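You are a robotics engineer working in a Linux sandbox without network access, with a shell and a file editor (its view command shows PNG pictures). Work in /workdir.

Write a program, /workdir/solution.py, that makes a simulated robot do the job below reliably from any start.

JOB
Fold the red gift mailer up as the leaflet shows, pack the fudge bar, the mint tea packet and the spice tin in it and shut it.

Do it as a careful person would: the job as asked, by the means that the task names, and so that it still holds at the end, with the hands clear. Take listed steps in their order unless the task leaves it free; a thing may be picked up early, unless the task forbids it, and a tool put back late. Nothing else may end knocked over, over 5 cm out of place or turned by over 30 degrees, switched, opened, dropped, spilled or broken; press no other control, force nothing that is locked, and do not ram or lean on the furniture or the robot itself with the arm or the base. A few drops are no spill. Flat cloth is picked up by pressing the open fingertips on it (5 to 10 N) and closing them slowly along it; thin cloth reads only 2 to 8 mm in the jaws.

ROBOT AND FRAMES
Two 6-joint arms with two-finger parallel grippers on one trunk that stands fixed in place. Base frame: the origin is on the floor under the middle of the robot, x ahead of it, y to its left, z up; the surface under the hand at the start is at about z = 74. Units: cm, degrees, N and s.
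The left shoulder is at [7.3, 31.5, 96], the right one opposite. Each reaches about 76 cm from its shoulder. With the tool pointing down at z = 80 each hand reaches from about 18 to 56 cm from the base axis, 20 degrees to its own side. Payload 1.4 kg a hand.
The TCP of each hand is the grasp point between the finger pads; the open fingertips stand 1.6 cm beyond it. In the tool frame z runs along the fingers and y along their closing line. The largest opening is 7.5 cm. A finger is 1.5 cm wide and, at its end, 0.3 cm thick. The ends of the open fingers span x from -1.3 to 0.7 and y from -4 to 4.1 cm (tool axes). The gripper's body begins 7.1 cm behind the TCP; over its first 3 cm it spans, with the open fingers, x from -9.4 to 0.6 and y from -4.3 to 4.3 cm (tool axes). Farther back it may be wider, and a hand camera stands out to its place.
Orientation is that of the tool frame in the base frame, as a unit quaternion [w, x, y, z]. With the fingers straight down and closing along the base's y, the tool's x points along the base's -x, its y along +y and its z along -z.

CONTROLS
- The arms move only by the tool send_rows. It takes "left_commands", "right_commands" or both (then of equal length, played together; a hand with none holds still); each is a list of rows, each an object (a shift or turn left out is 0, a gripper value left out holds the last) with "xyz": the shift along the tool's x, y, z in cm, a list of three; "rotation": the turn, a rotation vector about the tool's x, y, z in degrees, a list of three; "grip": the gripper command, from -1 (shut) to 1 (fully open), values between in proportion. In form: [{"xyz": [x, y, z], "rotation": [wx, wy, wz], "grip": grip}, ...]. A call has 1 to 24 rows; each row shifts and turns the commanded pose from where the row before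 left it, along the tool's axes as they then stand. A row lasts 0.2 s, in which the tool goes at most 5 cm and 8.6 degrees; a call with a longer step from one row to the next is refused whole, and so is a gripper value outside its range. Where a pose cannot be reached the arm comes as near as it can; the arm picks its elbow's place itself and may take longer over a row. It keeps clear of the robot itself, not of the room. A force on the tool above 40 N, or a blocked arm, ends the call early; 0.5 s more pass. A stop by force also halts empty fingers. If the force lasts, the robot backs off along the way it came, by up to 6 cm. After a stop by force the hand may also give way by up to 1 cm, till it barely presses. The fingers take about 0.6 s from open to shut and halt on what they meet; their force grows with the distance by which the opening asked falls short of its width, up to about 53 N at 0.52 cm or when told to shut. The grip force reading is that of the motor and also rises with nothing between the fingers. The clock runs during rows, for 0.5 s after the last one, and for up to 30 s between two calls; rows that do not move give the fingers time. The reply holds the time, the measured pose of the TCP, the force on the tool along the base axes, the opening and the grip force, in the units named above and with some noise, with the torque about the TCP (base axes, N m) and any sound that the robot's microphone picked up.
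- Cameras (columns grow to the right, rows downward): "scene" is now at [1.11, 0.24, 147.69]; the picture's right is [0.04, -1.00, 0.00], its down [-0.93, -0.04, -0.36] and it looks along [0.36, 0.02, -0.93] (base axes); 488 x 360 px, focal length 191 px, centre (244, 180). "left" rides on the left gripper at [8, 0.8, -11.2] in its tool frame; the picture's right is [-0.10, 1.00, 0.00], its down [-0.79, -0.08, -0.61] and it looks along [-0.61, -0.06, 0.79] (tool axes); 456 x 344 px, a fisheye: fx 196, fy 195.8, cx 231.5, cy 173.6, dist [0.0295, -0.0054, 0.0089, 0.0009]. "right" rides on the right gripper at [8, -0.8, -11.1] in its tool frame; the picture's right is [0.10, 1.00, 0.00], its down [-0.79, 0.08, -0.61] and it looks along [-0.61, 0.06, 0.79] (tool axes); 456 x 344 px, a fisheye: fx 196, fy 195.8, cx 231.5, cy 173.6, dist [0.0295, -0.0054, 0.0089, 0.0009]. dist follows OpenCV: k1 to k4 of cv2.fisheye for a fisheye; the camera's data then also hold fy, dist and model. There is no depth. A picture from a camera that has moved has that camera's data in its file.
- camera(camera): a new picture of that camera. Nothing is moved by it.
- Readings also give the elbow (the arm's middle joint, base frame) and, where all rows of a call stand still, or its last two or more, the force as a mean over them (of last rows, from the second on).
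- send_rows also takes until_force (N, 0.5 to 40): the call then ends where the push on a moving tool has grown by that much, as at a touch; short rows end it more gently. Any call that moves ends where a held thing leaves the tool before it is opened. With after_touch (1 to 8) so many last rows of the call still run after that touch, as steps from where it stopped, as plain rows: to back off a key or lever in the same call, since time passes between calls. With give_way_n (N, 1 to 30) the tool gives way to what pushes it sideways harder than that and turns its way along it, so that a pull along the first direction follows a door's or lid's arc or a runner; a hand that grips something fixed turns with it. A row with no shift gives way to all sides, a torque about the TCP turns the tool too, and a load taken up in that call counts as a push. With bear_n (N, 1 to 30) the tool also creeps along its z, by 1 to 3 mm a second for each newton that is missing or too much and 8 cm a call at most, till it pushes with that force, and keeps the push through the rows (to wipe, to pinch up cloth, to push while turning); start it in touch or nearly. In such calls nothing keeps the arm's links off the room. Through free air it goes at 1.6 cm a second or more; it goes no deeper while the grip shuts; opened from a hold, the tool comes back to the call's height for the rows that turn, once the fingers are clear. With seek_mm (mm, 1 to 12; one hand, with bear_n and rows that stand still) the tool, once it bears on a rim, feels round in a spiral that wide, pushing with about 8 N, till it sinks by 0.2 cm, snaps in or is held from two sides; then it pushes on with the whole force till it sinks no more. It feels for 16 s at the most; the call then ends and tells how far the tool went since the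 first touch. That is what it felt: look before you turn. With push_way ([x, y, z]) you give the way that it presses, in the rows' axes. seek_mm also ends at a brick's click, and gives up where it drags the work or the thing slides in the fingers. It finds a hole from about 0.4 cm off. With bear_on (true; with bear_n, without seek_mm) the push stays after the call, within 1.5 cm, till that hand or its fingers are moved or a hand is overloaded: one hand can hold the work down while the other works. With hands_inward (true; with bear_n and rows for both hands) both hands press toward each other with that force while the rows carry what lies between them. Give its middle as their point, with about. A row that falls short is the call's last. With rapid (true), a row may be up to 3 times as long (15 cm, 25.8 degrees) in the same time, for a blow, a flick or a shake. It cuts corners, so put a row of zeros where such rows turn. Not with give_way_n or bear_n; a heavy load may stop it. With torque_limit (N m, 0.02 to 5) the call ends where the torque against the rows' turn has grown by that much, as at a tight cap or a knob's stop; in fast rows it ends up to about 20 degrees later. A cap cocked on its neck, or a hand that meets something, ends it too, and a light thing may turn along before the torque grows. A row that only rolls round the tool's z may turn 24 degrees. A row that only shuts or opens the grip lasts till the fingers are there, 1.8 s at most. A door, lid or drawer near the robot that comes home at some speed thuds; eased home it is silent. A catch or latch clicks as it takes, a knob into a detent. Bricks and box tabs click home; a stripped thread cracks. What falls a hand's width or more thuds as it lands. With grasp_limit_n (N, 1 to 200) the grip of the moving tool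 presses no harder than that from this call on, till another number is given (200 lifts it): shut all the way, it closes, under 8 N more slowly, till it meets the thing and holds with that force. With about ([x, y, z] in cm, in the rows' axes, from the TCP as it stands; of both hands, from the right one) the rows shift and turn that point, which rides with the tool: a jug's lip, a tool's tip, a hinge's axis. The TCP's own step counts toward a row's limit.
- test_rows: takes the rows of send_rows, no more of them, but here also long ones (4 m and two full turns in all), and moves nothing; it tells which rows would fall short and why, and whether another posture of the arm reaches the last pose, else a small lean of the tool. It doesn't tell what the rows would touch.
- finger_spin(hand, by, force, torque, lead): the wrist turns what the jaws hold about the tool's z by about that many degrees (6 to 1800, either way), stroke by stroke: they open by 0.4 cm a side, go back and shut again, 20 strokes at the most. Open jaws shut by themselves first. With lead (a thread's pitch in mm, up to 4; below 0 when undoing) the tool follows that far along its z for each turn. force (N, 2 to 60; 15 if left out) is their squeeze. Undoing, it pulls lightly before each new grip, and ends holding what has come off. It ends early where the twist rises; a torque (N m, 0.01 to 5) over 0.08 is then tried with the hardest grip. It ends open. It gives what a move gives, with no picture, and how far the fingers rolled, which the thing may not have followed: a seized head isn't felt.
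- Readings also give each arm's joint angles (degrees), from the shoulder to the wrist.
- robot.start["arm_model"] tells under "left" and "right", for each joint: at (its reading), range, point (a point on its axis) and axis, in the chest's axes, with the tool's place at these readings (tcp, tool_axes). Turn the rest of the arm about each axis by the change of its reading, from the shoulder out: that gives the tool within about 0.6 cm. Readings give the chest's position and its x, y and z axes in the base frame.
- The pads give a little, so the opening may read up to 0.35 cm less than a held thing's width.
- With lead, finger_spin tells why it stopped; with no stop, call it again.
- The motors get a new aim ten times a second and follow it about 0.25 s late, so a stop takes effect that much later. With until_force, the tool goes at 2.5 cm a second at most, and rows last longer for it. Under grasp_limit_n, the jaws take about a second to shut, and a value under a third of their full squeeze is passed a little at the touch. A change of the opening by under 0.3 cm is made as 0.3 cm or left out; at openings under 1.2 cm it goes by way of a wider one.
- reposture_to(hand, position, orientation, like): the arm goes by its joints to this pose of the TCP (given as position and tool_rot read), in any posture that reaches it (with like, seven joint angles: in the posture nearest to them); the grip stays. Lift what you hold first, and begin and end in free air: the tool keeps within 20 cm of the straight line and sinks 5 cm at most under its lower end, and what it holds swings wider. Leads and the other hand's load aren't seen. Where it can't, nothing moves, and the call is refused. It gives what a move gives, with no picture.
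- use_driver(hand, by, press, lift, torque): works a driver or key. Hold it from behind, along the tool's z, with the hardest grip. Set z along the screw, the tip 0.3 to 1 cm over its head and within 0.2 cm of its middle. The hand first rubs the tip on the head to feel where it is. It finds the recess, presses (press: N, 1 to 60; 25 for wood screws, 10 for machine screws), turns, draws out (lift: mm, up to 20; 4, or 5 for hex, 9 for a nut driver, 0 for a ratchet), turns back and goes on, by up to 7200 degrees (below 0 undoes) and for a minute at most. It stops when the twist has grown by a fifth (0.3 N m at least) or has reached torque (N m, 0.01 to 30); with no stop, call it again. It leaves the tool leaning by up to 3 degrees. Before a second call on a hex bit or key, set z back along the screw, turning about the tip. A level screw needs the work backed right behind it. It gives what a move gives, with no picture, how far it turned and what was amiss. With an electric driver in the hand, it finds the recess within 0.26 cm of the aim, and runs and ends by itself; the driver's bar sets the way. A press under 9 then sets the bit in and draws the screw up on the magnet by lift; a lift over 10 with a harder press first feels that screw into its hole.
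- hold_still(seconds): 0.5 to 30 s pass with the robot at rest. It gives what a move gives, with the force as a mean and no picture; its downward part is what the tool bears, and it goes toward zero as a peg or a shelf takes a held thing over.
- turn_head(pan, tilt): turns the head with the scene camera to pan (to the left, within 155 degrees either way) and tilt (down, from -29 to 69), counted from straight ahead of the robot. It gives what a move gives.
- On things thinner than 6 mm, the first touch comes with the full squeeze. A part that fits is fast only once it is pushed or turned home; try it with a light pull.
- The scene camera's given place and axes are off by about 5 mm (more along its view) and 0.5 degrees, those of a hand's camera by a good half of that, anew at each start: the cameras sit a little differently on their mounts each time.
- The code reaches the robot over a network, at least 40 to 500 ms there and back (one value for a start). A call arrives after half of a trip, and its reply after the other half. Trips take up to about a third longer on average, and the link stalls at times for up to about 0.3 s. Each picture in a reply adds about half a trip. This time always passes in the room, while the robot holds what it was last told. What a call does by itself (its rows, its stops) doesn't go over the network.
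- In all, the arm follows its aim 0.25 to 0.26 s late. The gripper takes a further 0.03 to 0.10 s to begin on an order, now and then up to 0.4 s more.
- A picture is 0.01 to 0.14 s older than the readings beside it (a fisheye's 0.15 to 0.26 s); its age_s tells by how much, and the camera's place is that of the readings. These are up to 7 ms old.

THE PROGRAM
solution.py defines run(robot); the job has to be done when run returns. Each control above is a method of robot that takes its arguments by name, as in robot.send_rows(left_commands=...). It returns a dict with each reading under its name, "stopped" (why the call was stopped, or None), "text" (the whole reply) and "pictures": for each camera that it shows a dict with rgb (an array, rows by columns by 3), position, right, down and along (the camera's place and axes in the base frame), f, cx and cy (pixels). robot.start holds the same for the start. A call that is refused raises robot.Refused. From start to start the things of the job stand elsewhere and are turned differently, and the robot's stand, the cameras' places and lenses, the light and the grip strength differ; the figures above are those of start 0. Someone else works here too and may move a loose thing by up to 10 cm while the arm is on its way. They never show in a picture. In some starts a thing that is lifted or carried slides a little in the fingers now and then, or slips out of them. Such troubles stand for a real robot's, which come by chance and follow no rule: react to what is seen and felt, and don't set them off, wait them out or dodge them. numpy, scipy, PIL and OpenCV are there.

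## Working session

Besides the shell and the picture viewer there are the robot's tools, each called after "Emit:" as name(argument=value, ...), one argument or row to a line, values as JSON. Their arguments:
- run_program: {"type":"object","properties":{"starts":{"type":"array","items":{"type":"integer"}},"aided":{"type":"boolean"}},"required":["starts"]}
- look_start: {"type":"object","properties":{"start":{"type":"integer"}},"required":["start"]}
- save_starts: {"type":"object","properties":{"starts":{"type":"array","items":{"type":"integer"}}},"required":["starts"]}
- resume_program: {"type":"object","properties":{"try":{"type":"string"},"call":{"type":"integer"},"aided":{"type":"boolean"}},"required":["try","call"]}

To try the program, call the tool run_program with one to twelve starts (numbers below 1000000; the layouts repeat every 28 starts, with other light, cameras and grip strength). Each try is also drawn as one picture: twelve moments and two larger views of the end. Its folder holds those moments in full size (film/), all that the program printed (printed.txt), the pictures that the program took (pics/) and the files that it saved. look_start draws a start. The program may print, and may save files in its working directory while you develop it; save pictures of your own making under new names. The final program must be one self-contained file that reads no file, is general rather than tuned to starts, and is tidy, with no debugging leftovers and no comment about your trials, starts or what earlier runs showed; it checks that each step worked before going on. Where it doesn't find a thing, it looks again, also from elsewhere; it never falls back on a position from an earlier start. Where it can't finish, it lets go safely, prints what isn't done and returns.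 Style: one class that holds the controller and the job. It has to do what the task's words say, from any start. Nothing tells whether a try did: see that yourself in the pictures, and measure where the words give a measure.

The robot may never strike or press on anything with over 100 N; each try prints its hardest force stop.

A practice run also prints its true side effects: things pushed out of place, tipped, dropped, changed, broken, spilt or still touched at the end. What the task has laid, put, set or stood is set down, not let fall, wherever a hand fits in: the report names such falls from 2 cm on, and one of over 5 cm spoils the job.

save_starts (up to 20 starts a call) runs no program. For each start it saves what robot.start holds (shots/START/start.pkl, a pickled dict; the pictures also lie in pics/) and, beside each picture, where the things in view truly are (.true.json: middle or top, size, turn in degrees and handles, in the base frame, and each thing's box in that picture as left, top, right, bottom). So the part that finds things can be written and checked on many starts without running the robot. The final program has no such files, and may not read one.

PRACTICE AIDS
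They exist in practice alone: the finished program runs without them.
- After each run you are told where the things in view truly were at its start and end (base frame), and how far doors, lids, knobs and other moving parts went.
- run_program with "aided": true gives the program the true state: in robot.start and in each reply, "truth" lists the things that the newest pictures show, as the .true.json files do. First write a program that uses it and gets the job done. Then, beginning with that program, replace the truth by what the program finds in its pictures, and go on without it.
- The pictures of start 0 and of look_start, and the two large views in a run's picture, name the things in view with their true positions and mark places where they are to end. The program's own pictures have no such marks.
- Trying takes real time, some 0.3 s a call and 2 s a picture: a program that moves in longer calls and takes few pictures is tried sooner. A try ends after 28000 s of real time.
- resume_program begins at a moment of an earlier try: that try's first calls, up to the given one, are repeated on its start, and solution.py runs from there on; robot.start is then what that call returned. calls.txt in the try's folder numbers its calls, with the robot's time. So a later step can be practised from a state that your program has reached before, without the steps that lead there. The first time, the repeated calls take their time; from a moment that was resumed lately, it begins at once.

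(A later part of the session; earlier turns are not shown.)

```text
truly, at the start (base frame, cm): red gift mailer middle [35.0, 14.7, 74.1], turned -106.0 degrees; fudge bar middle [50.7, 35.3, 74.9], turned 100.0 degrees; red gift mailer inside top [35.4, 14.6, 74.3], turned -106.0 degrees; mint tea packet middle [60.4, 35.7, 74.9], turned -116.0 degrees; spice tin middle [54.7, -12.0, 74.9], turned -172.0 degrees; red gift mailer right wall top middle [30.4, -1.6, 74.1], turned to 0.0 degrees (shut 90.0, open 0.0); red gift mailer left front ear middle [29.3, 28.3, 74.1], turned to -0.0 degrees (shut 90.0, open 0.0); red gift mailer right outer wall middle [31.5, 2.2, 74.1], turned to -0.0 degrees (shut 90.0, open 0.0); red gift mailer right front ear middle [23.1, 6.1, 74.1], turned to -0.0 degrees (shut 90.0, open 0.0); red gift mailer right inner wall middle [29.3, -5.4, 74.1], turned to 0.0 degrees (shut 90.0, open 0.0); red gift mailer left outer wall middle [38.5, 27.3, 74.1], turned to -0.0 degrees (shut 90.0, open 0.0); red gift mailer front wall middle [26.1, 17.3, 74.1], turned to -0.0 degrees (shut 90.0, open 0.0); red gift mailer left wall top middle [39.6, 31.1, 74.1], turned to 0.0 degrees (shut 90.0, open 0.0); red gift mailer right back ear middle [40.7, 1.2, 74.1], turned to 0.0 degrees (shut 90.0, open 0.0); red gift mailer left inner wall middle [40.7, 34.9, 74.1], turned to 0.0 degrees (shut 90.0, open 0.0); red gift mailer left back ear middle [46.9, 23.3, 74.1], turned to 0.0 degrees (shut 90.0, open 0.0)
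truly, at the end (base frame, cm): red gift mailer middle [49.0, -16.4, 74.1], turned -85.0 degrees; fudge bar middle [48.0, -12.3, 75.2], turned 4.0 degrees; red gift mailer inside top [49.4, -16.3, 74.3], turned -85.0 degrees; mint tea packet middle [47.3, -18.9, 75.2], turned -174.0 degrees; spice tin middle [46.8, -15.3, 77.0], turned -174.0 degrees; red gift mailer right lid wing middle [50.5, -24.5, 85.0], turned to 89.3 degrees (shut 90.0, open 0.0); red gift mailer right outer wall middle [49.9, -25.7, 77.8], turned to 89.7 degrees (shut 90.0, open 0.0); red gift mailer right inner wall middle [49.8, -25.0, 78.0], turned to 98.8 degrees (shut 90.0, open 0.0); red gift mailer tuck flap middle [46.3, -16.6, 90.6], turned to 73.0 degrees (shut 90.0, open 0.0); red gift mailer front wall middle [43.4, -16.9, 77.8], turned to 90.6 degrees (shut 90.0, open 0.0); red gift mailer lid middle [52.1, -16.1, 86.3], turned to 27.5 degrees (shut 90.0, open 0.0); red gift mailer back wall middle [54.6, -15.8, 77.8], turned to 90.0 degrees (shut 90.0, open 0.0); red gift mailer left lid wing middle [49.0, -8.5, 85.0], turned to 97.4 degrees (shut 90.0, open 0.0); red gift mailer left wall top middle [48.2, -7.4, 81.5], turned to 81.1 degrees (shut 90.0, open 0.0); red gift mailer left inner wall middle [48.2, -7.7, 78.0], turned to 98.3 degrees (shut 90.0, open 0.0); red gift mailer left outer wall middle [48.1, -7.0, 77.8], turned to 89.7 degrees (shut 90.0, open 0.0)
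truly, parts that move: red gift mailer right wall top turns from 90 (shut) to 0 (open) degrees: 0 at the start, -0.4 to 98.3 on the way, 80.5 at the end; red gift mailer left front ear turns from 90 (shut) to 0 (open) degrees: -0 at the start, -10.2 to 156 on the way, 89.5 at the end; red gift mailer right outer wall turns from 90 (shut) to 0 (open) degrees: -0 at the start, -1.4 to 90.4 on the way, 89.7 at the end; red gift mailer right front ear turns from 90 (shut) to 0 (open) degrees: -0 at the start, -10.2 to 157.7 on the way, 89.5 at the end; red gift mailer right inner wall turns from 90 (shut) to 0 (open) degrees: 0 at the start, 0 to 109.4 on the way, 98.8 at the end; red gift mailer left outer wall turns from 90 (shut) to 0 (open) degrees: -0 at the start, -0 to 90.4 on the way, 89.7 at the end; red gift mailer front wall turns from 90 (shut) to 0 (open) degrees: -0 at the start, -0 to 140.1 on the way, 90.6 at the end; red gift mailer left wall top turns from 90 (shut) to 0 (open) degrees: 0 at the start, -0.2 to 98.8 on the way, 81.1 at the end

start 15: the program ran to its end; ended at 808 s after 448 calls; force stops 1, the hardest at 40 N; side effects: none; picture: runs/094_start15/film.png
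truly, at the start (base frame, cm): red gift mailer middle [46.0, -11.8, 74.1], turned -16.0 degrees; fudge bar middle [48.9, 29.1, 74.9], turned 6.0 degrees; red gift mailer inside top [46.1, -11.4, 74.3], turned -16.0 degrees; mint tea packet middle [29.6, 7.9, 74.9], turned -122.0 degrees; spice tin middle [40.5, -31.5, 74.9], turned 31.0 degrees; red gift mailer left front ear middle [32.4, -17.3, 74.1], turned to -0.0 degrees (shut 90.0, open 0.0); red gift mailer left lid wing middle [40.8, 8.9, 74.1], turned to 0.0 degrees (shut 90.0, open 0.0); red gift mailer front wall middle [43.4, -20.7, 74.1], turned to 0.0 degrees (shut 90.0, open 0.0); red gift mailer left back ear middle [37.6, 0.2, 74.1], turned to 0.0 degrees (shut 90.0, open 0.0); red gift mailer left outer wall middle [33.6, -8.1, 74.1], turned to -0.0 degrees (shut 90.0, open 0.0); red gift mailer left wall top middle [29.7, -7.0, 74.1], turned to 0.0 degrees (shut 90.0, open 0.0); red gift mailer left inner wall middle [26.0, -5.9, 74.1], turned to 0.0 degrees (shut 90.0, open 0.0); red gift mailer lid middle [51.2, 5.9, 74.1], turned to -0.0 degrees (shut 90.0, open 0.0); red gift mailer back wall middle [48.7, -2.9, 74.1], turned to -0.0 degrees (shut 90.0, open 0.0); red gift mailer right front ear middle [54.5, -23.8, 74.1], turned to -0.0 degrees (shut 90.0, open 0.0); red gift mailer tuck flap middle [53.7, 14.3, 74.1], turned to -0.0 degrees (shut 90.0, open 0.0)
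truly, at the end (base frame, cm): red gift mailer middle [38.3, 2.2, 74.1], turned -86.0 degrees; fudge bar middle [52.2, 39.0, 74.9], turned 11.0 degrees; red gift mailer inside top [38.7, 2.2, 74.3], turned -86.0 degrees; mint tea packet middle [32.4, 43.4, 74.9], turned 28.0 degrees; spice tin middle [41.1, -41.6, 74.9], turned 9.0 degrees; red gift mailer left inner wall middle [36.8, 23.1, 74.2], turned to -0.0 degrees (shut 90.0, open 0.0); red gift mailer right inner wall middle [39.5, -15.0, 79.5], turned to 20.0 degrees (shut 90.0, open 0.0); red gift mailer left wall top middle [37.1, 19.1, 74.2], turned to 0.0 degrees (shut 90.0, open 0.0); red gift mailer right wall top middle [39.4, -14.5, 75.7], turned to 53.4 degrees (shut 90.0, open 0.0); red gift mailer left front ear middle [31.3, 13.3, 77.6], turned to -0.8 degrees (shut 90.0, open 0.0); red gift mailer left lid wing middle [42.9, 13.5, 86.9], turned to -0.0 degrees (shut 90.0, open 0.0); red gift mailer left outer wall middle [37.3, 15.2, 74.2], turned to 0.1 degrees (shut 90.0, open 0.0); red gift mailer right outer wall middle [39.2, -10.7, 74.8], turned to 9.5 degrees (shut 90.0, open 0.0); red gift mailer right lid wing middle [44.5, -8.3, 86.9], turned to -0.0 degrees (shut 90.0, open 0.0); red gift mailer right front ear middle [35.1, -8.2, 77.9], turned to 63.4 degrees (shut 90.0, open 0.0); red gift mailer left back ear middle [44.7, 13.7, 77.6], turned to -36.7 degrees (shut 90.0, open 0.0)
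truly, parts that move: red gift mailer left front ear turns from 90 (shut) to 0 (open) degrees: -0 at the start, -7.4 to -0 on the way, -0.8 at the end; red gift mailer left lid wing turns from 90 (shut) to 0 (open) degrees: 0 at the start, 0 to 6 on the way, -0 at the end; red gift mailer front wall turns from 90 (shut) to 0 (open) degrees: 0 at the start, 0 to 138.7 on the way, 82 at the end; red gift mailer left back ear turns from 90 (shut) to 0 (open) degrees: 0 at the start, -77.2 to 1.1 on the way, -36.7 at the end; red gift mailer left outer wall turns from 90 (shut) to 0 (open) degrees: -0 at the start, -0 to 2.9 on the way, 0.1 at the end; red gift mailer left wall top turns from 90 (shut) to 0 (open) degrees: 0 at the start, -0.1 to 0.3 on the way, 0 at the end; red gift mailer left inner wall turns from 90 (shut) to 0 (open) degrees: 0 at the start, -0.1 to 0.2 on the way, -0 at the end; red gift mailer lid turns from 90 (shut) to 0 (open) degrees: -0 at the start, -1.7 to 22.5 on the way, 6.3 at the end

start 16: the program ran to its end; ended at 942 s after 554 calls; force stops 0; side effects: none; picture: runs/094_start16/film.png
truly, at the start (base frame, cm): red gift mailer middle [37.8, 9.6, 74.1], turned -97.0 degrees; fudge bar middle [30.8, 50.4, 74.9], turned -177.0 degrees; red gift mailer inside top [38.2, 9.5, 74.3], turned -97.0 degrees; mint tea packet middle [35.8, 40.0, 74.9], turned -134.0 degrees; spice tin middle [39.6, -28.1, 74.9], turned 44.0 degrees; red gift mailer right front ear middle [27.3, -0.7, 74.1], turned to -0.0 degrees (shut 90.0, open 0.0); red gift mailer right outer wall middle [36.2, -3.3, 74.1], turned to -0.0 degrees (shut 90.0, open 0.0); red gift mailer right wall top middle [35.7, -7.3, 74.1], turned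 to 0.0 degrees (shut 90.0, open 0.0); red gift mailer right inner wall middle [35.2, -11.2, 74.1], turned to 0.0 degrees (shut 90.0, open 0.0); red gift mailer front wall middle [28.6, 10.7, 74.1], turned to 0.0 degrees (shut 90.0, open 0.0); red gift mailer left front ear middle [30.1, 22.1, 74.1], turned to -0.0 degrees (shut 90.0, open 0.0); red gift mailer left wall top middle [39.9, 26.4, 74.1], turned to 0.0 degrees (shut 90.0, open 0.0); red gift mailer right back ear middle [45.5, -3.0, 74.1], turned to 0.0 degrees (shut 90.0, open 0.0); red gift mailer left outer wall middle [39.4, 22.5, 74.1], turned to -0.0 degrees (shut 90.0, open 0.0); red gift mailer left inner wall middle [40.3, 30.3, 74.1], turned to 0.0 degrees (shut 90.0, open 0.0); red gift mailer back wall middle [47.0, 8.4, 74.1], turned to -0.0 degrees (shut 90.0, open 0.0)
truly, at the end (base frame, cm): red gift mailer middle [40.7, -0.3, 74.1], turned -89.0 degrees; red gift mailer right wall top middle [40.9, -9.4, 81.5], turned to 80.4 degrees (shut 90.0, open 0.0); red gift mailer left wall top middle [40.4, 8.7, 81.5], turned to 80.6 degrees (shut 90.0, open 0.0); red gift mailer right outer wall middle [40.9, -9.7, 77.8], turned to 89.7 degrees (shut 90.0, open 0.0); red gift mailer left outer wall middle [40.4, 9.0, 77.8], turned to 89.7 degrees (shut 90.0, open 0.0); red gift mailer right inner wall middle [40.9, -9.0, 78.0], turned to 99.0 degrees (shut 90.0, open 0.0); red gift mailer left inner wall middle [40.4, 8.3, 78.0], turned to 98.8 degrees (shut 90.0, open 0.0); red gift mailer right lid wing middle [41.1, -8.2, 78.5], turned to 97.9 degrees (shut 90.0, open 0.0); red gift mailer left lid wing middle [40.7, 7.4, 78.5], turned to 99.6 degrees (shut 90.0, open 0.0)
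truly, parts that move: red gift mailer right front ear turns from 90 (shut) to 0 (open) degrees: -0 at the start, -9.6 to 160.6 on the way, 89.5 at the end; red gift mailer right outer wall turns from 90 (shut) to 0 (open) degrees: -0 at the start, -1.5 to 91.4 on the way, 89.7 at the end; red gift mailer right wall top turns from 90 (shut) to 0 (open) degrees: 0 at the start, -0.9 to 93.6 on the way, 80.4 at the end; red gift mailer right inner wall turns from 90 (shut) to 0 (open) degrees: 0 at the start, -0.8 to 111.3 on the way, 99 at the end; red gift mailer front wall turns from 90 (shut) to 0 (open) degrees: 0 at the start, 0 to 139.8 on the way, 89.4 at the end; red gift mailer left front ear turns from 90 (shut) to 0 (open) degrees: -0 at the start, -9.6 to 161.2 on the way, 89.5 at the end; red gift mailer left wall top turns from 90 (shut) to 0 (open) degrees: 0 at the start, -0.3 to 97.8 on the way, 80.6 at the end; red gift mailer right back ear turns from 90 (shut) to 0 (open) degrees: 0 at the start, -74.4 to 155.2 on the way, 89.5 at the end

start 17: the program ran to its end; ended at 1022 s after 537 calls; force stops 0; side effects: none; picture: runs/094_start17/film.png
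truly, at the start (base frame, cm): red gift mailer middle [33.9, 2.5, 74.1], turned -74.0 degrees; fudge bar middle [33.1, 42.0, 74.9], turned -168.0 degrees; red gift mailer inside top [34.3, 2.6, 74.3], turned -74.0 degrees; mint tea packet middle [41.7, 28.3, 74.9], turned -42.0 degrees; spice tin middle [51.1, -27.2, 74.9], turned -121.0 degrees; red gift mailer left wall top middle [29.1, 18.8, 74.1], turned to 0.0 degrees (shut 90.0, open 0.0); red gift mailer right front ear middle [28.3, -11.1, 74.1], turned to -0.0 degrees (shut 90.0, open 0.0); red gift mailer left inner wall middle [28.0, 22.6, 74.1], turned to 0.0 degrees (shut 90.0, open 0.0); red gift mailer left outer wall middle [30.2, 15.0, 74.1], turned to -0.0 degrees (shut 90.0, open 0.0); red gift mailer front wall middle [25.0, -0.1, 74.1], turned to -0.0 degrees (shut 90.0, open 0.0); red gift mailer left back ear middle [39.5, 16.1, 74.1], turned to 0.0 degrees (shut 90.0, open 0.0); red gift mailer right outer wall middle [37.5, -10.0, 74.1], turned to -0.0 degrees (shut 90.0, open 0.0); red gift mailer right wall top middle [38.7, -13.8, 74.1], turned to 0.0 degrees (shut 90.0, open 0.0); red gift mailer left front ear middle [21.9, 11.0, 74.1], turned to -0.0 degrees (shut 90.0, open 0.0); red gift mailer left lid wing middle [48.5, 18.2, 74.1], turned to 0.0 degrees (shut 90.0, open 0.0); red gift mailer right inner wall middle [39.8, -17.5, 74.1], turned to 0.0 degrees (shut 90.0, open 0.0)
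truly, at the end (base frame, cm): red gift mailer middle [40.1, 0.4, 74.1], turned -88.0 degrees; red gift mailer right wall top middle [40.4, -8.6, 81.5], turned to 80.5 degrees (shut 90.0, open 0.0); red gift mailer right outer wall middle [40.4, -8.9, 77.8], turned to 89.7 degrees (shut 90.0, open 0.0); red gift mailer left wall top middle [39.8, 9.4, 81.5], turned to 80.6 degrees (shut 90.0, open 0.0); red gift mailer right inner wall middle [40.4, -8.2, 78.0], turned to 98.9 degrees (shut 90.0, open 0.0); red gift mailer right lid wing middle [40.1, -7.3, 79.5], turned to 99.9 degrees (shut 90.0, open 0.0); red gift mailer left outer wall middle [39.8, 9.8, 77.8], turned to 89.7 degrees (shut 90.0, open 0.0); red gift mailer left lid wing middle [39.6, 8.3, 79.4], turned to 97.8 degrees (shut 90.0, open 0.0)
truly, parts that move: red gift mailer left wall top turns from 90 (shut) to 0 (open) degrees: 0 at the start, -1.1 to 99 on the way, 80.6 at the end; red gift mailer right front ear turns from 90 (shut) to 0 (open) degrees: -0 at the start, -9 to 156.3 on the way, 89.5 at the end; red gift mailer left inner wall turns from 90 (shut) to 0 (open) degrees: 0 at the start, -0.9 to 110.5 on the way, 98.8 at the end; red gift mailer left outer wall turns from 90 (shut) to 0 (open) degrees: -0 at the start, -0 to 90.4 on the way, 89.7 at the end; red gift mailer front wall turns from 90 (shut) to 0 (open) degrees: -0 at the start, -0 to 139.5 on the way, 89.9 at the end; red gift mailer left back ear turns from 90 (shut) to 0 (open) degrees: 0 at the start, -75.1 to 151.8 on the way, 89.5 at the end; red gift mailer right outer wall turns from 90 (shut) to 0 (open) degrees: -0 at the start, -1.6 to 90.4 on the way, 89.7 at the end; red gift mailer right wall top turns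 from 90 (shut) to 0 (open) degrees: 0 at the start, -1.2 to 98.4 on the way, 80.5 at the end

start 18: the program ran to its end; ended at 1273 s after 601 calls; force stops 0; side effects: none; picture: runs/094_start18/film.png
truly, at the start (base frame, cm): red gift mailer middle [42.0, 1.5, 74.1], turned -97.0 degrees; fudge bar middle [62.2, 35.2, 74.9], turned -135.0 degrees; red gift mailer inside top [42.4, 1.4, 74.3], turned -97.0 degrees; mint tea packet middle [60.9, 22.5, 74.9], turned -63.0 degrees; spice tin middle [42.2, -44.5, 74.9], turned 39.0 degrees; red gift mailer right front ear middle [31.6, -8.9, 74.1], turned to -0.0 degrees (shut 90.0, open 0.0); red gift mailer right outer wall middle [40.5, -11.4, 74.1], turned to -0.0 degrees (shut 90.0, open 0.0); red gift mailer right wall top middle [40.1, -15.4, 74.1], turned to 0.0 degrees (shut 90.0, open 0.0); red gift mailer front wall middle [32.8, 2.6, 74.1], turned to -0.0 degrees (shut 90.0, open 0.0); red gift mailer right inner wall middle [39.6, -19.3, 74.1], turned to 0.0 degrees (shut 90.0, open 0.0); red gift mailer right back ear middle [49.8, -11.0, 74.1], turned to 0.0 degrees (shut 90.0, open 0.0); red gift mailer back wall middle [51.3, 0.4, 74.1], turned to -0.0 degrees (shut 90.0, open 0.0); red gift mailer left front ear middle [34.3, 14.0, 74.1], turned to -0.0 degrees (shut 90.0, open 0.0); red gift mailer left outer wall middle [43.5, 14.4, 74.1], turned to -0.0 degrees (shut 90.0, open 0.0); red gift mailer right lid wing middle [59.0, -11.5, 74.1], turned to 0.0 degrees (shut 90.0, open 0.0); red gift mailer left back ear middle [52.5, 11.9, 74.1], turned to 0.0 degrees (shut 90.0, open 0.0)
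truly, at the end (base frame, cm): red gift mailer middle [42.5, -2.0, 74.1], turned -91.0 degrees; spice tin middle [42.4, -1.8, 77.0], turned 67.0 degrees; red gift mailer right wall top middle [42.2, -11.1, 81.5], turned to 80.4 degrees (shut 90.0, open 0.0); red gift mailer right outer wall middle [42.2, -11.4, 77.8], turned to 89.7 degrees (shut 90.0, open 0.0); red gift mailer right lid wing middle [42.0, -9.7, 80.2], turned to 101.0 degrees (shut 90.0, open 0.0); red gift mailer left wall top middle [42.7, 7.0, 81.5], turned to 80.7 degrees (shut 90.0, open 0.0); red gift mailer left outer wall middle [42.7, 7.3, 77.8], turned to 89.7 degrees (shut 90.0, open 0.0); red gift mailer left lid wing middle [42.4, 5.6, 80.2], turned to 100.9 degrees (shut 90.0, open 0.0); red gift mailer tuck flap middle [37.3, -1.9, 80.9], turned to 101.1 degrees (shut 90.0, open 0.0); red gift mailer front wall middle [36.9, -1.9, 77.8], turned to 90.3 degrees (shut 90.0, open 0.0); red gift mailer lid middle [42.8, -2.1, 82.8], turned to 75.8 degrees (shut 90.0, open 0.0)
truly, parts that move: red gift mailer right front ear turns from 90 (shut) to 0 (open) degrees: -0 at the start, -11.2 to 152.5 on the way, 89.5 at the end; red gift mailer right outer wall turns from 90 (shut) to 0 (open) degrees: -0 at the start, -1.5 to 90.8 on the way, 89.7 at the end; red gift mailer right wall top turns from 90 (shut) to 0 (open) degrees: 0 at the start, -1.3 to 96.4 on the way, 80.4 at the end; red gift mailer front wall turns from 90 (shut) to 0 (open) degrees: -0 at the start, -14.6 to 140.5 on the way, 90.3 at the end; red gift mailer right inner wall turns from 90 (shut) to 0 (open) degrees: 0 at the start, -1 to 111 on the way, 99 at the end; red gift mailer right back ear turns from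 90 (shut) to 0 (open) degrees: 0 at the start, -41.3 to 155.7 on the way, 89.5 at the end; red gift mailer back wall turns from 90 (shut) to 0 (open) degrees: -0 at the start, -0 to 161.2 on the way, 89.9 at the end; red gift mailer left front ear turns from 90 (shut) to 0 (open) degrees: -0 at the start, -11.2 to 154.7 on the way, 89.5 at the end

start 19: the program ran to its end; ended at 1046 s after 592 calls; force stops 0; side effects: none; picture: runs/094_start19/film.png
truly, at the start (base frame, cm): red gift mailer middle [46.7, 1.3, 74.1], turned 160.0 degrees; fudge bar middle [40.2, 31.7, 74.9], turned -108.0 degrees; red gift mailer inside top [46.6, 0.9, 74.3], turned 160.0 degrees; mint tea packet middle [64.6, 36.3, 74.9], turned 26.0 degrees; spice tin middle [50.9, -30.6, 74.9], turned -4.0 degrees; red gift mailer right lid wing middle [30.1, -12.2, 74.1], turned to 0.0 degrees (shut 90.0, open 0.0); red gift mailer right back ear middle [32.7, -3.3, 74.1], turned to 0.0 degrees (shut 90.0, open 0.0); red gift mailer lid middle [40.3, -16.0, 74.1], turned to -0.0 degrees (shut 90.0, open 0.0); red gift mailer back wall middle [43.5, -7.4, 74.1], turned to -0.0 degrees (shut 90.0, open 0.0); red gift mailer right inner wall middle [27.1, 8.5, 74.1], turned to 0.0 degrees (shut 90.0, open 0.0); red gift mailer tuck flap middle [37.3, -24.2, 74.1], turned to -0.0 degrees (shut 90.0, open 0.0); red gift mailer right wall top middle [30.8, 7.2, 74.1], turned to 0.0 degrees (shut 90.0, open 0.0); red gift mailer right front ear middle [39.0, 13.9, 74.1], turned to -0.0 degrees (shut 90.0, open 0.0); red gift mailer right outer wall middle [34.5, 5.8, 74.1], turned to -0.0 degrees (shut 90.0, open 0.0); red gift mailer left lid wing middle [50.6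, -19.7, 74.1], turned to 0.0 degrees (shut 90.0, open 0.0); red gift mailer left back ear middle [54.4, -11.3, 74.1], turned to 0.0 degrees (shut 90.0, open 0.0)
truly, at the end (base frame, cm): red gift mailer middle [40.0, 0.2, 74.1], turned -86.0 degrees; red gift mailer left wall top middle [39.4, 9.2, 81.5], turned to 80.3 degrees (shut 90.0, open 0.0); red gift mailer right wall top middle [40.6, -8.8, 81.5], turned to 81.0 degrees (shut 90.0, open 0.0); red gift mailer left outer wall middle [39.4, 9.5, 77.8], turned to 89.7 degrees (shut 90.0, open 0.0); red gift mailer left inner wall middle [39.5, 8.8, 78.0], turned to 99.1 degrees (shut 90.0, open 0.0); red gift mailer right outer wall middle [40.6, -9.2, 77.8], turned to 89.7 degrees (shut 90.0, open 0.0); red gift mailer right inner wall middle [40.6, -8.5, 78.0], turned to 98.4 degrees (shut 90.0, open 0.0); red gift mailer left lid wing middle [39.7, 7.9, 78.6], turned to 100.8 degrees (shut 90.0, open 0.0); red gift mailer right lid wing middle [40.7, -7.8, 78.5], turned to 94.4 degrees (shut 90.0, open 0.0)
truly, parts that move: red gift mailer right lid wing turns from 90 (shut) to 0 (open) degrees: 0 at the start, 0 to 161.6 on the way, 94.4 at the end; red gift mailer right back ear turns from 90 (shut) to 0 (open) degrees: 0 at the start, -44.2 to 157.3 on the way, 89.5 at the end; red gift mailer lid turns from 90 (shut) to 0 (open) degrees: -0 at the start, -45.1 to 91.5 on the way, 91.5 at the end; red gift mailer back wall turns from 90 (shut) to 0 (open) degrees: -0 at the start, -0 to 161.4 on the way, 90.9 at the end; red gift mailer right inner wall turns from 90 (shut) to 0 (open) degrees: 0 at the start, -0.8 to 111.1 on the way, 98.4 at the end; red gift mailer tuck flap turns from 90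 (shut) to 0 (open) degrees: -0 at the start, -2.8 to 119.7 on the way, 88.2 at the end; red gift mailer right wall top turns from 90 (shut) to 0 (open) degrees: 0 at the start, -1.1 to 97.9 on the way, 81 at the end; red gift mailer right front ear turns from 90 (shut) to 0 (open) degrees: -0 at the start, -11.3 to 155.3 on the way, 89.5 at the end
```

```bash
cd /workdir; cat > sum.sh <<'E'
#!/bin/bash
# usage: sum.sh RUN : troubles, repeats and the last state of each start
for d in runs/$1_start*; do echo "--- $d $(grep -c '>>' $d/out.txt) steps: $(grep '>>' $d/out.txt | sed 's/^[0-9]* >> the //; s/ |.*//; s/ is not.*//' | uniq -c | awk '$1>1{n=$1; $1=""; printf "%s x%s;",$0,n}')"
grep "TROUBLE\|ABORT\|Error\|Trouble\|^NOTE" $d/out.txt | grep -v heard | sed 's/ |.*//; s/(the readings.*//; s/; the commanded.*//' | cut -c1-130 | head -${N:-6}
grep " L " $d/out.txt | tail -1 | sed 's/ l[fb]e=[0-9?]*//g; s/ r[fb]e=[0-9?]*//g; s/ [lr][oti]=[0-9?]*//g' | cut -c1-150; done
E
chmod +x sum.sh; ./sum.sh 094
```

```text
--- runs/094_start11 22 steps:  front wall x4; left side x2; right side x2; right wing x2;
561 L close_lid<step2 [] | 39.4,-0.7,74.1 -89 t0 front=89 back=91 lid=91 flap=88 lw=100 rw=91
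--- runs/094_start12 19 steps:  front wall x4; left side x4; right side x5;
306 TROUBLE the left hand is caught
458 TROUBLE the right hand is caught
492 TROUBLE the right hand is caught
527 TROUBLE the right hand is caught
ABORT the right side is not latched
536 L insist<insist [lid+4 rfe-7 rbe+5 ri+7] | 40.7,0.0,74.1 -91 t0 front=92 back=90 lid=4 flap=-2? rw=-10
--- runs/094_start14 25 steps:  front wall x4; right side x2; left side x2; right wing x2; lid x4;
NOTE 430 left hand out of reach, approached as far as the arm can row 1 (row 1: the arm can't take that pose from this posture; sh
523 TROUBLE the lid does not follow
541 TROUBLE the right hand is caught
558 TROUBLE the right hand cannot reach [45.0, -33.0, 93.0]
ABORT the lid is not shut
563 L insist<insist [rw+5] | 49.0,-16.4,74.1 -85 t0 front=91 back=90 lid=27 flap=73 lw=97 rw=89
--- runs/094_start15 15 steps:  front wall x4; right back ear x3; right side x5;
391 TROUBLE stopped in row 4 (right hand): the force on the tool passed its limit at 40 N 
416 TROUBLE the right hand is caught
439 TROUBLE the right hand is caught
ABORT the right side is not latched
448 L insist<insist [0.7,0.0,-0.2 rfe+26 ro-6 rt-52 ri+60] | 38.3,2.2,74.1 -86 t0 front=83 back=89 lid=4-37
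--- runs/094_start16 21 steps:  front wall x4; right side x2; left side x2;
552 L close_lid<step2 [] | 40.7,-0.3,74.1 -89 t0 front=89 back=91 lid=91 flap=88 lw=100 rw=98
--- runs/094_start17 21 steps:  front wall x4; right side x2; left side x2;
535 L close_lid<step2 [-0.4,-0.4,0.0 flap-8] | 40.1,0.4,74.1 -88 t0 front=90 back=91 lid=82 flap=97 lw=98 rw=100
--- runs/094_start18 26 steps:  front wall x5; right side x3; left side x2; lid x4;
573 TROUBLE the lid does not follow
578 TROUBLE the left hand cannot reach [84.0, 5.0, 88.0]
592 TROUBLE the right hand is caught
ABORT the lid is not shut
601 L insist<insist [lid-27 flap-48 lw+5] | 42.5,-2.0,74.1 -91 t0 front=90 back=89 lid=76 flap=101 lw=101 rw=101
--- runs/094_start19 22 steps:  front wall x4; right side x2; left side x2; right wing x2;
590 L close_lid<step2 [-0.2,-0.3,1.0 rw+6] | 40.0,0.2,74.1 -86 t0 front=89 back=91 lid=91 flap=88 lw=101 rw=94
--- runs/094_start3 23 steps:  front wall x5; right side x2; left side x2; right wing x2;
NOTE 46 left hand out of reach, approached as far as the arm can row 2 (row 2: the arm would meet the robot's body; short by 0.7 c
NOTE 49 left hand out of reach, approached as far as the arm can row 1 (row 1: the arm would meet the robot's body; short by 1.6 c
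49 TROUBLE left hand out of reach, approached as far as the arm can: row 1 (row 1: the arm would meet the robot's body; short by 1
NOTE 50 left hand out of reach, approached as far as the arm can row 1 (row 1: the arm would meet the robot's body; short by 0.4 c
NOTE 311 the right forearm leant on something, up to 5 N 
603 L close_lid<step2 [rw+7] | 40.3,0.5,74.1 -88 t0 front=89 back=91 lid=91 flap=88 lw=101 rw=92
--- runs/094_start5 22 steps:  front wall x4; left side x2; right side x2; spice tin x2;
549 L close_lid<step2 [] | 40.0,-2.0,74.1 -89 t0 front=89 back=91 lid=91 flap=88 lw=99 rw=100
--- runs/094_start8 22 steps:  front wall x4; right back ear x2; right side x2; left side x2;
NOTE 298 the right forearm leant on something, up to 10 N 
298 TROUBLE stopped in row 5 (right hand): the arm was blocked
NOTE 327 the right forearm leant on something, up to 7 N 
619 L close_lid<step2 [-0.4,0.1,1.2] | 39.8,-0.9,74.1 -89 t0 front=89 back=91 lid=91 flap=88 lw=98 rw=99
--- runs/094_start9 23 steps:  front wall x4; left side x3; right side x2; left wing x2;
NOTE 313 left hand out of reach, approached as far as the arm can row 3 (row 3: the arm would meet the robot's body; short by 0.5 
589 L close_lid<step2 [-0.4,-0.1,0.9] | 38.7,-2.4,74.1 -93 t0 front=89 back=91 lid=91 flap=88 lw=93 rw=99
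```

```bash
cd /workdir; cut2(){ sed 's/ l[fb]e=[0-9?]*//g; s/ r[fb]e=[0-9?]*//g; s/ [lr][oti]=[0-9?]*//g'; }; for s in 17 18 14 16; do echo "--- $s"; n=$(grep -n ">> the lid is not shut" runs/094_start$s/out.txt | head -1 | cut -d: -f1); tail -n +$n runs/094_start$s/out.txt | grep -v "^==" | cut2 | cut -c1-170 | head -26; done
```

```text
--- 17
514 >> the lid is not shut | 39.6,0.8,74.1 -89 t0 front=91 back=89 lid=-27 flap=72? lw=98 rw=100?
517 w 3.84 d 3.5,2.6,16.6 at 2.7,2.5,17.4 F -1,6,5 | 39.6,0.8,74.1 -89 t0 front=91 back=90 lid=-2 flap=114 lw=98 rw=100
522 w 3.88 d 3.5,0.6,15.7 at 2.7,0.9,16.7 F -1,6,6 | 39.6,0.9,74.1 -89 t0 front=91 back=91 lid=8 flap=114 lw=98 rw=100
523 w 3.84 d 3.5,-0.7,14.7 at 2.7,-0.6,15.8 F -1,5,6 | 39.6,0.9,74.1 -89 t0 front=91 back=91 lid=19 flap=114 lw=98 rw=100
524 w 3.84 d 3.5,-1.9,13.5 at 2.7,-1.9,14.7 F 0,4,6 | 39.6,0.9,74.1 -89 t0 front=91 back=91 lid=29 flap=114 lw=98 rw=100
525 w 3.84 d 3.5,-2.8,12.2 at 2.9,-3.7,12.6 F -1,3,4 | 39.6,0.8,74.1 -89 t0 front=91 back=91 lid=48 flap=110 lw=98 rw=100
526 w 3.84 d 3.5,-3.4,11.0 at 2.8,-4.3,11.6 F -1,3,5 | 39.6,0.8,74.1 -89 t0 front=91 back=91 lid=53 flap=109 lw=98 rw=100
527 w 3.84 d 3.5,-3.8,9.7 at 2.6,-4.5,11.0 F 0,-1,8 | 39.7,0.8,74.1 -89 t0 front=91 back=91 lid=55 flap=110 lw=98 rw=100
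STOP 528 stopped in row 2 (right hand): the held thing left the tool; [0.7, 0.0, 0.1] [-0.2, -0.1, 0.2]
529 w 3.78 d 3.5,-4.0,8.2 at 3.4,-5.0,8.1 F 2,-1,9 | 40.2,0.5,74.1 -88 t0 front=90 back=91 lid=75 flap=102 lw=98 rw=100
531 pressed d 3.5,-1.3,7.6 at 3.1,-0.2,8.6 F 1,1,12 | 40.1,0.4,74.1 -88 t0 front=90 back=91 lid=82 flap=97 lw=98 rw=100
535 L close_lid<step2 [-0.4,-0.4,0.0 flap-8] | 40.1,0.4,74.1 -88 t0 front=90 back=91 lid=82 flap=97 lw=98 rw=100
--- 18
560 >> the lid is not shut | 38.6,0.3,74.1 -89 t0 front=91 back=89 lid=-26 flap=65? lw=101 rw=102?
563 w 3.87 d 3.5,2.7,16.6 at 2.9,2.4,17.3 F -1,7,5 | 38.6,0.3,74.1 -89 t0 front=91 back=90 flap=114 lw=101 rw=101
568 w 3.78 d 3.5,0.7,15.7 at 2.9,0.1,16.2 F -1,5,5 | 38.7,0.4,74.1 -89 t0 front=91 back=90 lid=16 flap=114 lw=101 rw=101
569 w 3.81 d 3.5,-0.6,14.7 at 2.8,-0.8,15.6 F -1,6,6 | 38.7,0.4,74.1 -89 t0 front=91 back=90 lid=22 flap=114 lw=101 rw=101
570 w 3.79 d 3.5,-1.8,13.5 at 2.9,-2.1,14.5 F -1,4,6 | 38.7,0.4,74.1 -89 t0 front=91 back=91 lid=32 flap=114 lw=101 rw=101
571 w 3.78 d 3.5,-2.8,12.2 at 3.0,-3.8,12.3 F -1,4,4 | 38.7,0.4,74.1 -89 t0 front=91 back=91 lid=51 flap=111 lw=101 rw=101
572 w 3.78 d 3.5,-3.3,11.0 at 3.2,-4.5,10.5 F -1,4,1 | 38.8,0.1,74.2 -89 t0 front=91 back=91 lid=64 flap=108 lw=101 rw=101
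573 w 3.74 d 3.5,-3.7,9.7 at 3.8,-4.9,8.6 F -2,3,1 | 39.0,-0.1,74.1 -88 t0 front=90 back=91 lid=76 flap=102 lw=101 rw=101
573 TROUBLE the lid does not follow | 39.0,-0.1,74.1 -88 t0 front=90 back=91 lid=76 flap=102 lw=101 rw=101
578 L insist<insist [48.5,-13.3,-10.8 lid-15 flap-37] | 39.3,-0.3,74.1 -86 t0 front=88? back=91 lid=69 flap=104 lw=101 rw=101
578 >> the lid is not shut | 39.3,-0.3,74.1 -86 t0 front=88? back=91 lid=69 flap=104 lw=101 rw=101
578 TROUBLE the left hand cannot reach [84.0, 5.0, 88.0] | 39.3,-0.3,74.1 -86 t0 front=88? back=91 lid=69 flap=104 lw=101 rw=101
579 L insist<insist [-5.2,0.1,0.2 lid-25 flap-38] | 39.3,-0.3,74.1 -86 t0 front=88? back=91 lid=69 flap=104 lw=101 rw=101
579 >> the lid is not shut | 39.3,-0.3,74.1 -86 t0 front=88? back=91 lid=69 flap=104 lw=101 rw=101
583 L take_front<close_lid [lid-25 flap-42] | 39.3,-0.3,74.1 -86 t0 front=90 back=91 lid=72 flap=104 lw=101 rw=101
590 L take_front<close_lid [-0.0,-0.5,0.0 lid-28 flap-42 lw+5] | 42.5,-2.0,74.1 -91 t0 front=90 back=90 lid=76 flap=101 lw=101 rw=101
590 front held 0.0 d -5.9,-9.9,4.2 at -9.5,-13.8,1.0 F 0,-1,3 | 42.5,-2.0,74.1 -91 t0 front=90 back=90 lid=76 flap=101 lw=101 rw=101
592 TROUBLE the right hand is caught | 42.5,-2.0,74.1 -91 t0 front=90 back=90 lid=76 flap=101 lw=101 rw=101
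601 L insist<insist [lid-27 flap-48 lw+5] | 42.5,-2.0,74.1 -91 t0 front=90 back=89 lid=76 flap=101 lw=101 rw=101
601 >> the lid is not shut | 42.5,-2.0,74.1 -91 t0 front=90 back=89 lid=76 flap=101 lw=101 rw=101
ABORT the lid is not shut
--- 14
507 >> the lid is not shut | 39.8,0.6,74.1 -87 t0 front=91 back=89 lid=-14 flap=73 lw=98 rw=90
510 w 3.84 d 3.5,2.7,16.6 at 3.3,2.0,17.0 F -0,8,6 | 39.8,0.6,74.1 -87 t0 front=91 back=90 lid=3 flap=114 lw=98 rw=90
STOP 511 stopped in row 3 (right hand): the held thing left the tool; [-0.9, 0.0, 0.5] [0.6, -0.7, 1.3]
517 w 3.81 d 3.5,0.7,15.7 at 3.1,0.9,16.8 F 1,7,4 | 39.8,0.7,74.1 -89 t0 front=91 back=91 lid=7 flap=114 lw=98 rw=90
518 w 3.81 d 3.5,-0.7,14.7 at 2.9,-0.7,15.9 F 2,7,4 | 39.8,0.7,74.1 -89 t0 front=91 back=91 lid=19 flap=113 lw=98 rw=90
519 w 3.81 d 3.5,-1.8,13.5 at 2.9,-1.9,15.0 F -0,6,5 | 39.8,0.7,74.1 -89 t0 front=91 back=91 lid=28 flap=111 lw=98 rw=90
520 w 3.78 d 3.5,-2.8,12.2 at 2.8,-3.4,13.5 F 1,5,3 | 39.8,0.7,74.1 -89 t0 front=91 back=91 lid=40 flap=109 lw=98 rw=90
521 w 3.81 d 3.5,-3.4,11.0 at 2.8,-4.5,11.8 F -0,3,2 | 39.8,0.7,74.1 -89 t0 front=91 back=91 lid=53 flap=105 lw=98 rw=90
522 w 3.81 d 3.5,-3.8,9.7 at 2.6,-4.6,11.3 F 1,1,5 | 40.0,0.8,74.1 -89 t0 front=91 back=91 lid=54 flap=105 lw=98 rw=90
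523 w 3.81 d 3.5,-4.0,8.2 at 1.8,-4.0,10.8 F 3,-1,10 | 40.5,1.5,74.1 -89 t0 front=91 back=91 lid=53 flap=109 lw=98 rw=90
523 TROUBLE the lid does not follow | 40.5,1.5,74.1 -89 t0 front=91 back=91 lid=53 flap=109 lw=98 rw=90
528 L insist<insist [] | 40.9,1.3,74.1 -88 t0 front=89? back=89 lid=29 flap=73 lw=98 rw=90
528 >> the lid is not shut | 40.9,1.3,74.1 -88 t0 front=89? back=89 lid=29 flap=73 lw=98 rw=90
532 L take_front<close_lid [] | 40.9,1.3,74.1 -88 t0 front=91 back=91 lid=28 flap=73 lw=98 rw=90
539 L take_front<close_lid [0.4,-0.3,-4.3] | 44.4,-7.3,74.1 -90 t0 front=91 back=90 lid=26 flap=73 lw=98 rw=92?
539 front held 0.0 d -10.2,-12.8,4.2 at -13.7,-15.6,1.2 F -0,0,2 | 44.4,-7.3,74.1 -90 t0 front=91 back=90 lid=26 flap=73 lw=98 rw=92?
541 TROUBLE the right hand is caught | 45.1,-7.3,74.1 -88 t0 front=91 back=90 lid=40 flap=94 lw=98 rw=90
547 L insist<insist [] | 45.6,-8.3,74.1 -84 t0 front=91 back=90 lid=29 flap=73 lw=99? rw=90
547 >> the lid is not shut | 45.6,-8.3,74.1 -84 t0 front=91 back=90 lid=29 flap=73 lw=99? rw=90
551 L take_front<close_lid [flap-7] | 45.6,-8.3,74.1 -84 t0 front=91 back=90 lid=29 flap=73 lw=98 rw=89
558 L take_front<close_lid [rw+5] | 49.0,-16.4,74.1 -85 t0 front=91 back=89 lid=28 flap=73 lw=97 rw=89
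558 front held 0.0 d -20.9,-14.5,4.2 at -24.5,-17.2,1.4 F 1,-1,2 | 49.0,-16.4,74.1 -85 t0 front=91 back=89 lid=28 flap=73 lw=97 rw=89
558 TROUBLE the right hand cannot reach [45.0, -33.0, 93.0] | 49.0,-16.4,74.1 -85 t0 front=91 back=89 lid=28 flap=73 lw=97 rw=89
563 L insist<insist [rw+5] | 49.0,-16.4,74.1 -85 t0 front=91 back=90 lid=27 flap=73 lw=97 rw=89
563 >> the lid is not shut | 49.0,-16.4,74.1 -85 t0 front=91 back=90 lid=27 flap=73 lw=97 rw=89
ABORT the lid is not shut
--- 16
531 >> the lid is not shut | 40.1,-0.2,74.1 -90 t0 front=91 back=89 lid=-26 flap=71? lw=100 rw=98?
534 w 3.88 d 3.5,2.7,16.6 at 3.1,2.6,17.4 F -0,7,6 | 40.1,-0.2,74.1 -90 t0 front=91 back=90 lid=-2 flap=114 lw=100 rw=98
539 w 3.78 d 3.5,0.7,15.7 at 3.2,0.2,16.2 F -1,4,4 | 40.4,-0.2,74.1 -89 t0 front=91 back=90 lid=18 flap=113 lw=100 rw=98
540 w 3.84 d 3.5,-0.7,14.7 at 3.2,-0.6,15.5 F -0,6,6 | 40.4,-0.2,74.1 -89 t0 front=91 back=90 lid=23 flap=114 lw=100 rw=98
541 w 3.84 d 3.5,-1.8,13.5 at 3.2,-1.8,14.4 F 0,5,6 | 40.4,-0.2,74.1 -89 t0 front=91 back=91 lid=33 flap=114 lw=100 rw=98
542 w 3.81 d 3.5,-2.8,12.2 at 3.3,-3.6,12.4 F -1,4,4 | 40.4,-0.2,74.1 -89 t0 front=91 back=91 lid=50 flap=109 lw=100 rw=98
543 w 3.84 d 3.5,-3.3,11.0 at 3.2,-3.9,11.6 F 1,3,7 | 40.4,-0.2,74.1 -89 t0 front=91 back=91 lid=53 flap=109 lw=100 rw=98
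544 w 3.81 d 3.5,-3.7,9.7 at 3.1,-4.3,10.8 F 2,-2,7 | 40.5,-0.2,74.1 -89 t0 front=91 back=91 lid=57 flap=109 lw=100 rw=98
STOP 545 stopped in row 1 (right hand): the held thing left the tool; [0.4, -0.6, 0.1] [0.2, 0.0, 0.8]
546 w 3.78 d 3.5,-4.0,8.2 at 3.2,-4.9,8.2 F 2,-1,8 | 40.6,-0.3,74.2 -88 t0 front=90 back=91 lid=76 flap=102 lw=100 rw=98
548 pressed d 3.5,-1.2,7.6 at 3.4,-1.1,7.8 F 2,0,11 | 40.7,-0.3,74.1 -89 t0 front=89 back=91 lid=91 flap=88 lw=100 rw=98
552 L close_lid<step2 [] | 40.7,-0.3,74.1 -89 t0 front=89 back=91 lid=91 flap=88 lw=100 rw=98
```

```bash
cd /workdir; for s in 3 5 8 9 11 14 16 17 18 19; do echo "--- $s"; awk '/wing is not folded/{f=1} /lid is not shut/{f=0} f' runs/094_start$s/out.txt | grep "over\|L fold_wing" | sed 's/ l[fb]e=[0-9?]*//g; s/ r[fb]e=[0-9?]*//g; s/ [lr][oti]=[0-9?]*//g; s/front=.. back=.. //; s/ flap=[0-9?]*//; s/,74.1//; s/ t0//; s/<step2//' | paste - - | sed 's/\] |[^l]*/] /' | cut -c5-175; done; grep -h SOUND runs/094_start16/out.txt | tail -4; grep -h "NOTE.*heard" runs/094_start16/out.txt | tail -3
```

```text
--- 3
over d -3.6,8.2,13.1 at -3.9,8.5,12.6 F -4,-6,4 | 39.7,0.1 -91 lid=-36 lw=172	550 L fold_wing [] lid=-27 lw=101
over d 3.6,8.1,13.1 at 6.3,10.3,13.0 F 9,-4,4 | 40.1,1.0 -85 lid=-25 lw=101 rw=64	574 L fold_wing [] lid=-19 lw=101 rw=35
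over d 3.6,7.3,13.4 at 3.9,7.4,13.3 F 4,-6,3 | 39.6,0.7 -88 lid=-34 lw=101? rw=156	582 L fold_wing [rw+6] lid=-26 lw=101 rw=92
--- 5
over d -3.6,8.3,13.0 at -3.6,8.0,12.6 F -3,-5,3 | 39.3,-1.0 -91 lid=-34 lw=168 rw=-7?	505 L fold_wing [-0.3,0.1,-0.1] lid=-27 lw=99 rw=-8?
over d 3.6,8.2,13.0 at 3.6,8.3,12.8 F 2,-5,3 | 39.2,-0.9 -90 lid=-35 lw=99 rw=170	528 L fold_wing [] lid=-26 lw=99 rw=100
--- 8
over d -3.6,8.3,13.0 at -3.6,8.0,12.8 F -4,-5,4 | 39.7,-0.2 -91 lid=-35 lw=167	576 L fold_wing [-0.3,0.2,-0.1 lw+8] lid=-27 lw=99
over d 3.6,8.3,13.0 at 3.8,8.1,12.6 F 2,-5,4 | 39.5,-0.3 -90 lid=-36 lw=98 rw=168	599 L fold_wing [-0.5,0.0,1.0] lid=-27 lw=98 rw=100
--- 9
over d -3.6,8.2,13.1 at -7.0,11.0,13.0 F -12,-3,6 | 37.9,-1.9 -98 lid=-28 lw=65 rw=-6?	537 L fold_wing [-0.4,-0.2,-0.1] lid=-18 lw=36 rw=-6
over d -3.6,7.1,13.5 at -3.8,7.4,13.4 F -2,-5,4 | 37.5,-1.6 -95 lid=-32 lw=158 rw=-6	545 L fold_wing [-0.4,-0.2,-0.2 lw+5] lid=-24 lw=93 rw=-6
over d 3.6,8.0,13.2 at 3.8,8.1,12.8 F 3,-4,4 | 37.9,-1.7 -94 lid=-33 lw=93 rw=168	568 L fold_wing [-0.3,-0.3,0.5] lid=-24 lw=93 rw=100
--- 11
over d -3.6,8.3,13.0 at -3.7,8.4,12.6 F -3,-5,4 | 38.5,-0.9 -92 lid=-35 lw=170 rw=-7?	509 L fold_wing [-0.3,-0.3,-0.2 lw+5] lid=-28 lw=100 rw=-7
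over d 3.6,8.3,13.0 at 6.3,10.7,13.2 F 10,-3,6 | 39.1,-0.2 -87 lid=-20 lw=100 rw=65	532 L fold_wing [-0.4,-0.6,-0.3 lw+4] lid=-12 lw=100 rw=36
over d 3.6,6.5,13.6 at 4.0,6.9,13.5 F 2,-5,4 | 38.9,-0.4 -88 lid=-27 lw=100 rw=154	540 L fold_wing [-0.3,-0.5,0.4] lid=-19 lw=100 rw=91
--- 14
over d -3.6,8.3,13.0 at -4.0,8.4,12.7 F -4,-6,4 | 39.5,0.0 -89 lid=-38 lw=167	476 L fold_wing [] lid=-28 lw=98
over d 3.6,8.3,13.0 at 6.2,10.9,13.6 F 10,-3,5 | 40.2,0.8 -84 lid=-15 lw=98 rw=65	499 L fold_wing [] lid=-6 lw=98 rw=36
over d 3.6,5.8,13.7 at 3.9,6.1,13.6 F 3,-5,3 | 39.8,0.6 -87 lid=-22 lw=98 rw=154	507 L fold_wing [] lid=-14 lw=98 rw=90
--- 16
over d -3.6,8.2,13.1 at -4.1,8.2,12.6 F -3,-5,4 | 40.8,-0.2 -92 lid=-35 lw=169	507 L fold_wing [lw+6] lid=-26 lw=100
over d 3.6,8.1,13.1 at 3.9,8.1,12.9 F 4,-5,3 | 40.1,-0.2 -90 lid=-34 lw=100 rw=166	531 L fold_wing [] lid=-26 lw=100 rw=98
--- 17
over d -3.6,8.3,13.0 at -3.7,8.2,13.0 F -3,-5,3 | 39.6,0.8 -89 lid=-35 lw=166	491 L fold_wing [-0.2,-0.3,-0.9 lw+6] lid=-27 lw=98
over d 3.6,8.3,13.0 at 3.8,8.1,12.6 F 4,-5,4 | 39.6,0.8 -89 lid=-35 lw=98 rw=169	514 L fold_wing [-0.2,-0.5,0.2] lid=-27 lw=98 rw=100
--- 18
over d -3.6,8.0,13.1 at -3.8,7.9,12.5 F -3,-5,4 | 38.8,0.3 -90 lid=-33 lw=171	537 L fold_wing [lw+5] lid=-26 lw=102
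over d 3.6,8.1,13.1 at 3.8,8.1,12.6 F 3,-5,4 | 38.6,0.4 -89 lid=-33 lw=101 rw=172	560 L fold_wing [] lid=-26 lw=101 rw=102
--- 19
over d -3.6,8.0,13.2 at -3.7,8.2,12.7 F -3,-5,3 | 39.3,0.1 -90 lid=-32 lw=172	537 L fold_wing [lw+8] lid=-24 lw=101
over d 3.6,7.9,13.2 at 6.4,10.6,13.0 F 10,-4,5 | 39.8,1.2 -84 lid=-25 lw=101 rw=65	561 L fold_wing [-0.2,-0.5,-0.5 lw+8] lid=-18 lw=101 rw=36
over d 3.6,7.2,13.5 at 3.7,7.8,13.3 F 3,-5,5 | 39.3,0.8 -87 lid=-32 lw=101 rw=161	569 L fold_wing [-0.2,-0.3,0.2 rw+6] lid=-24 lw=101 rw=95
SOUND 300 heard: click, click
SOUND 396 heard: click, click
NOTE 300 heard click, click
NOTE 396 heard click, click
```

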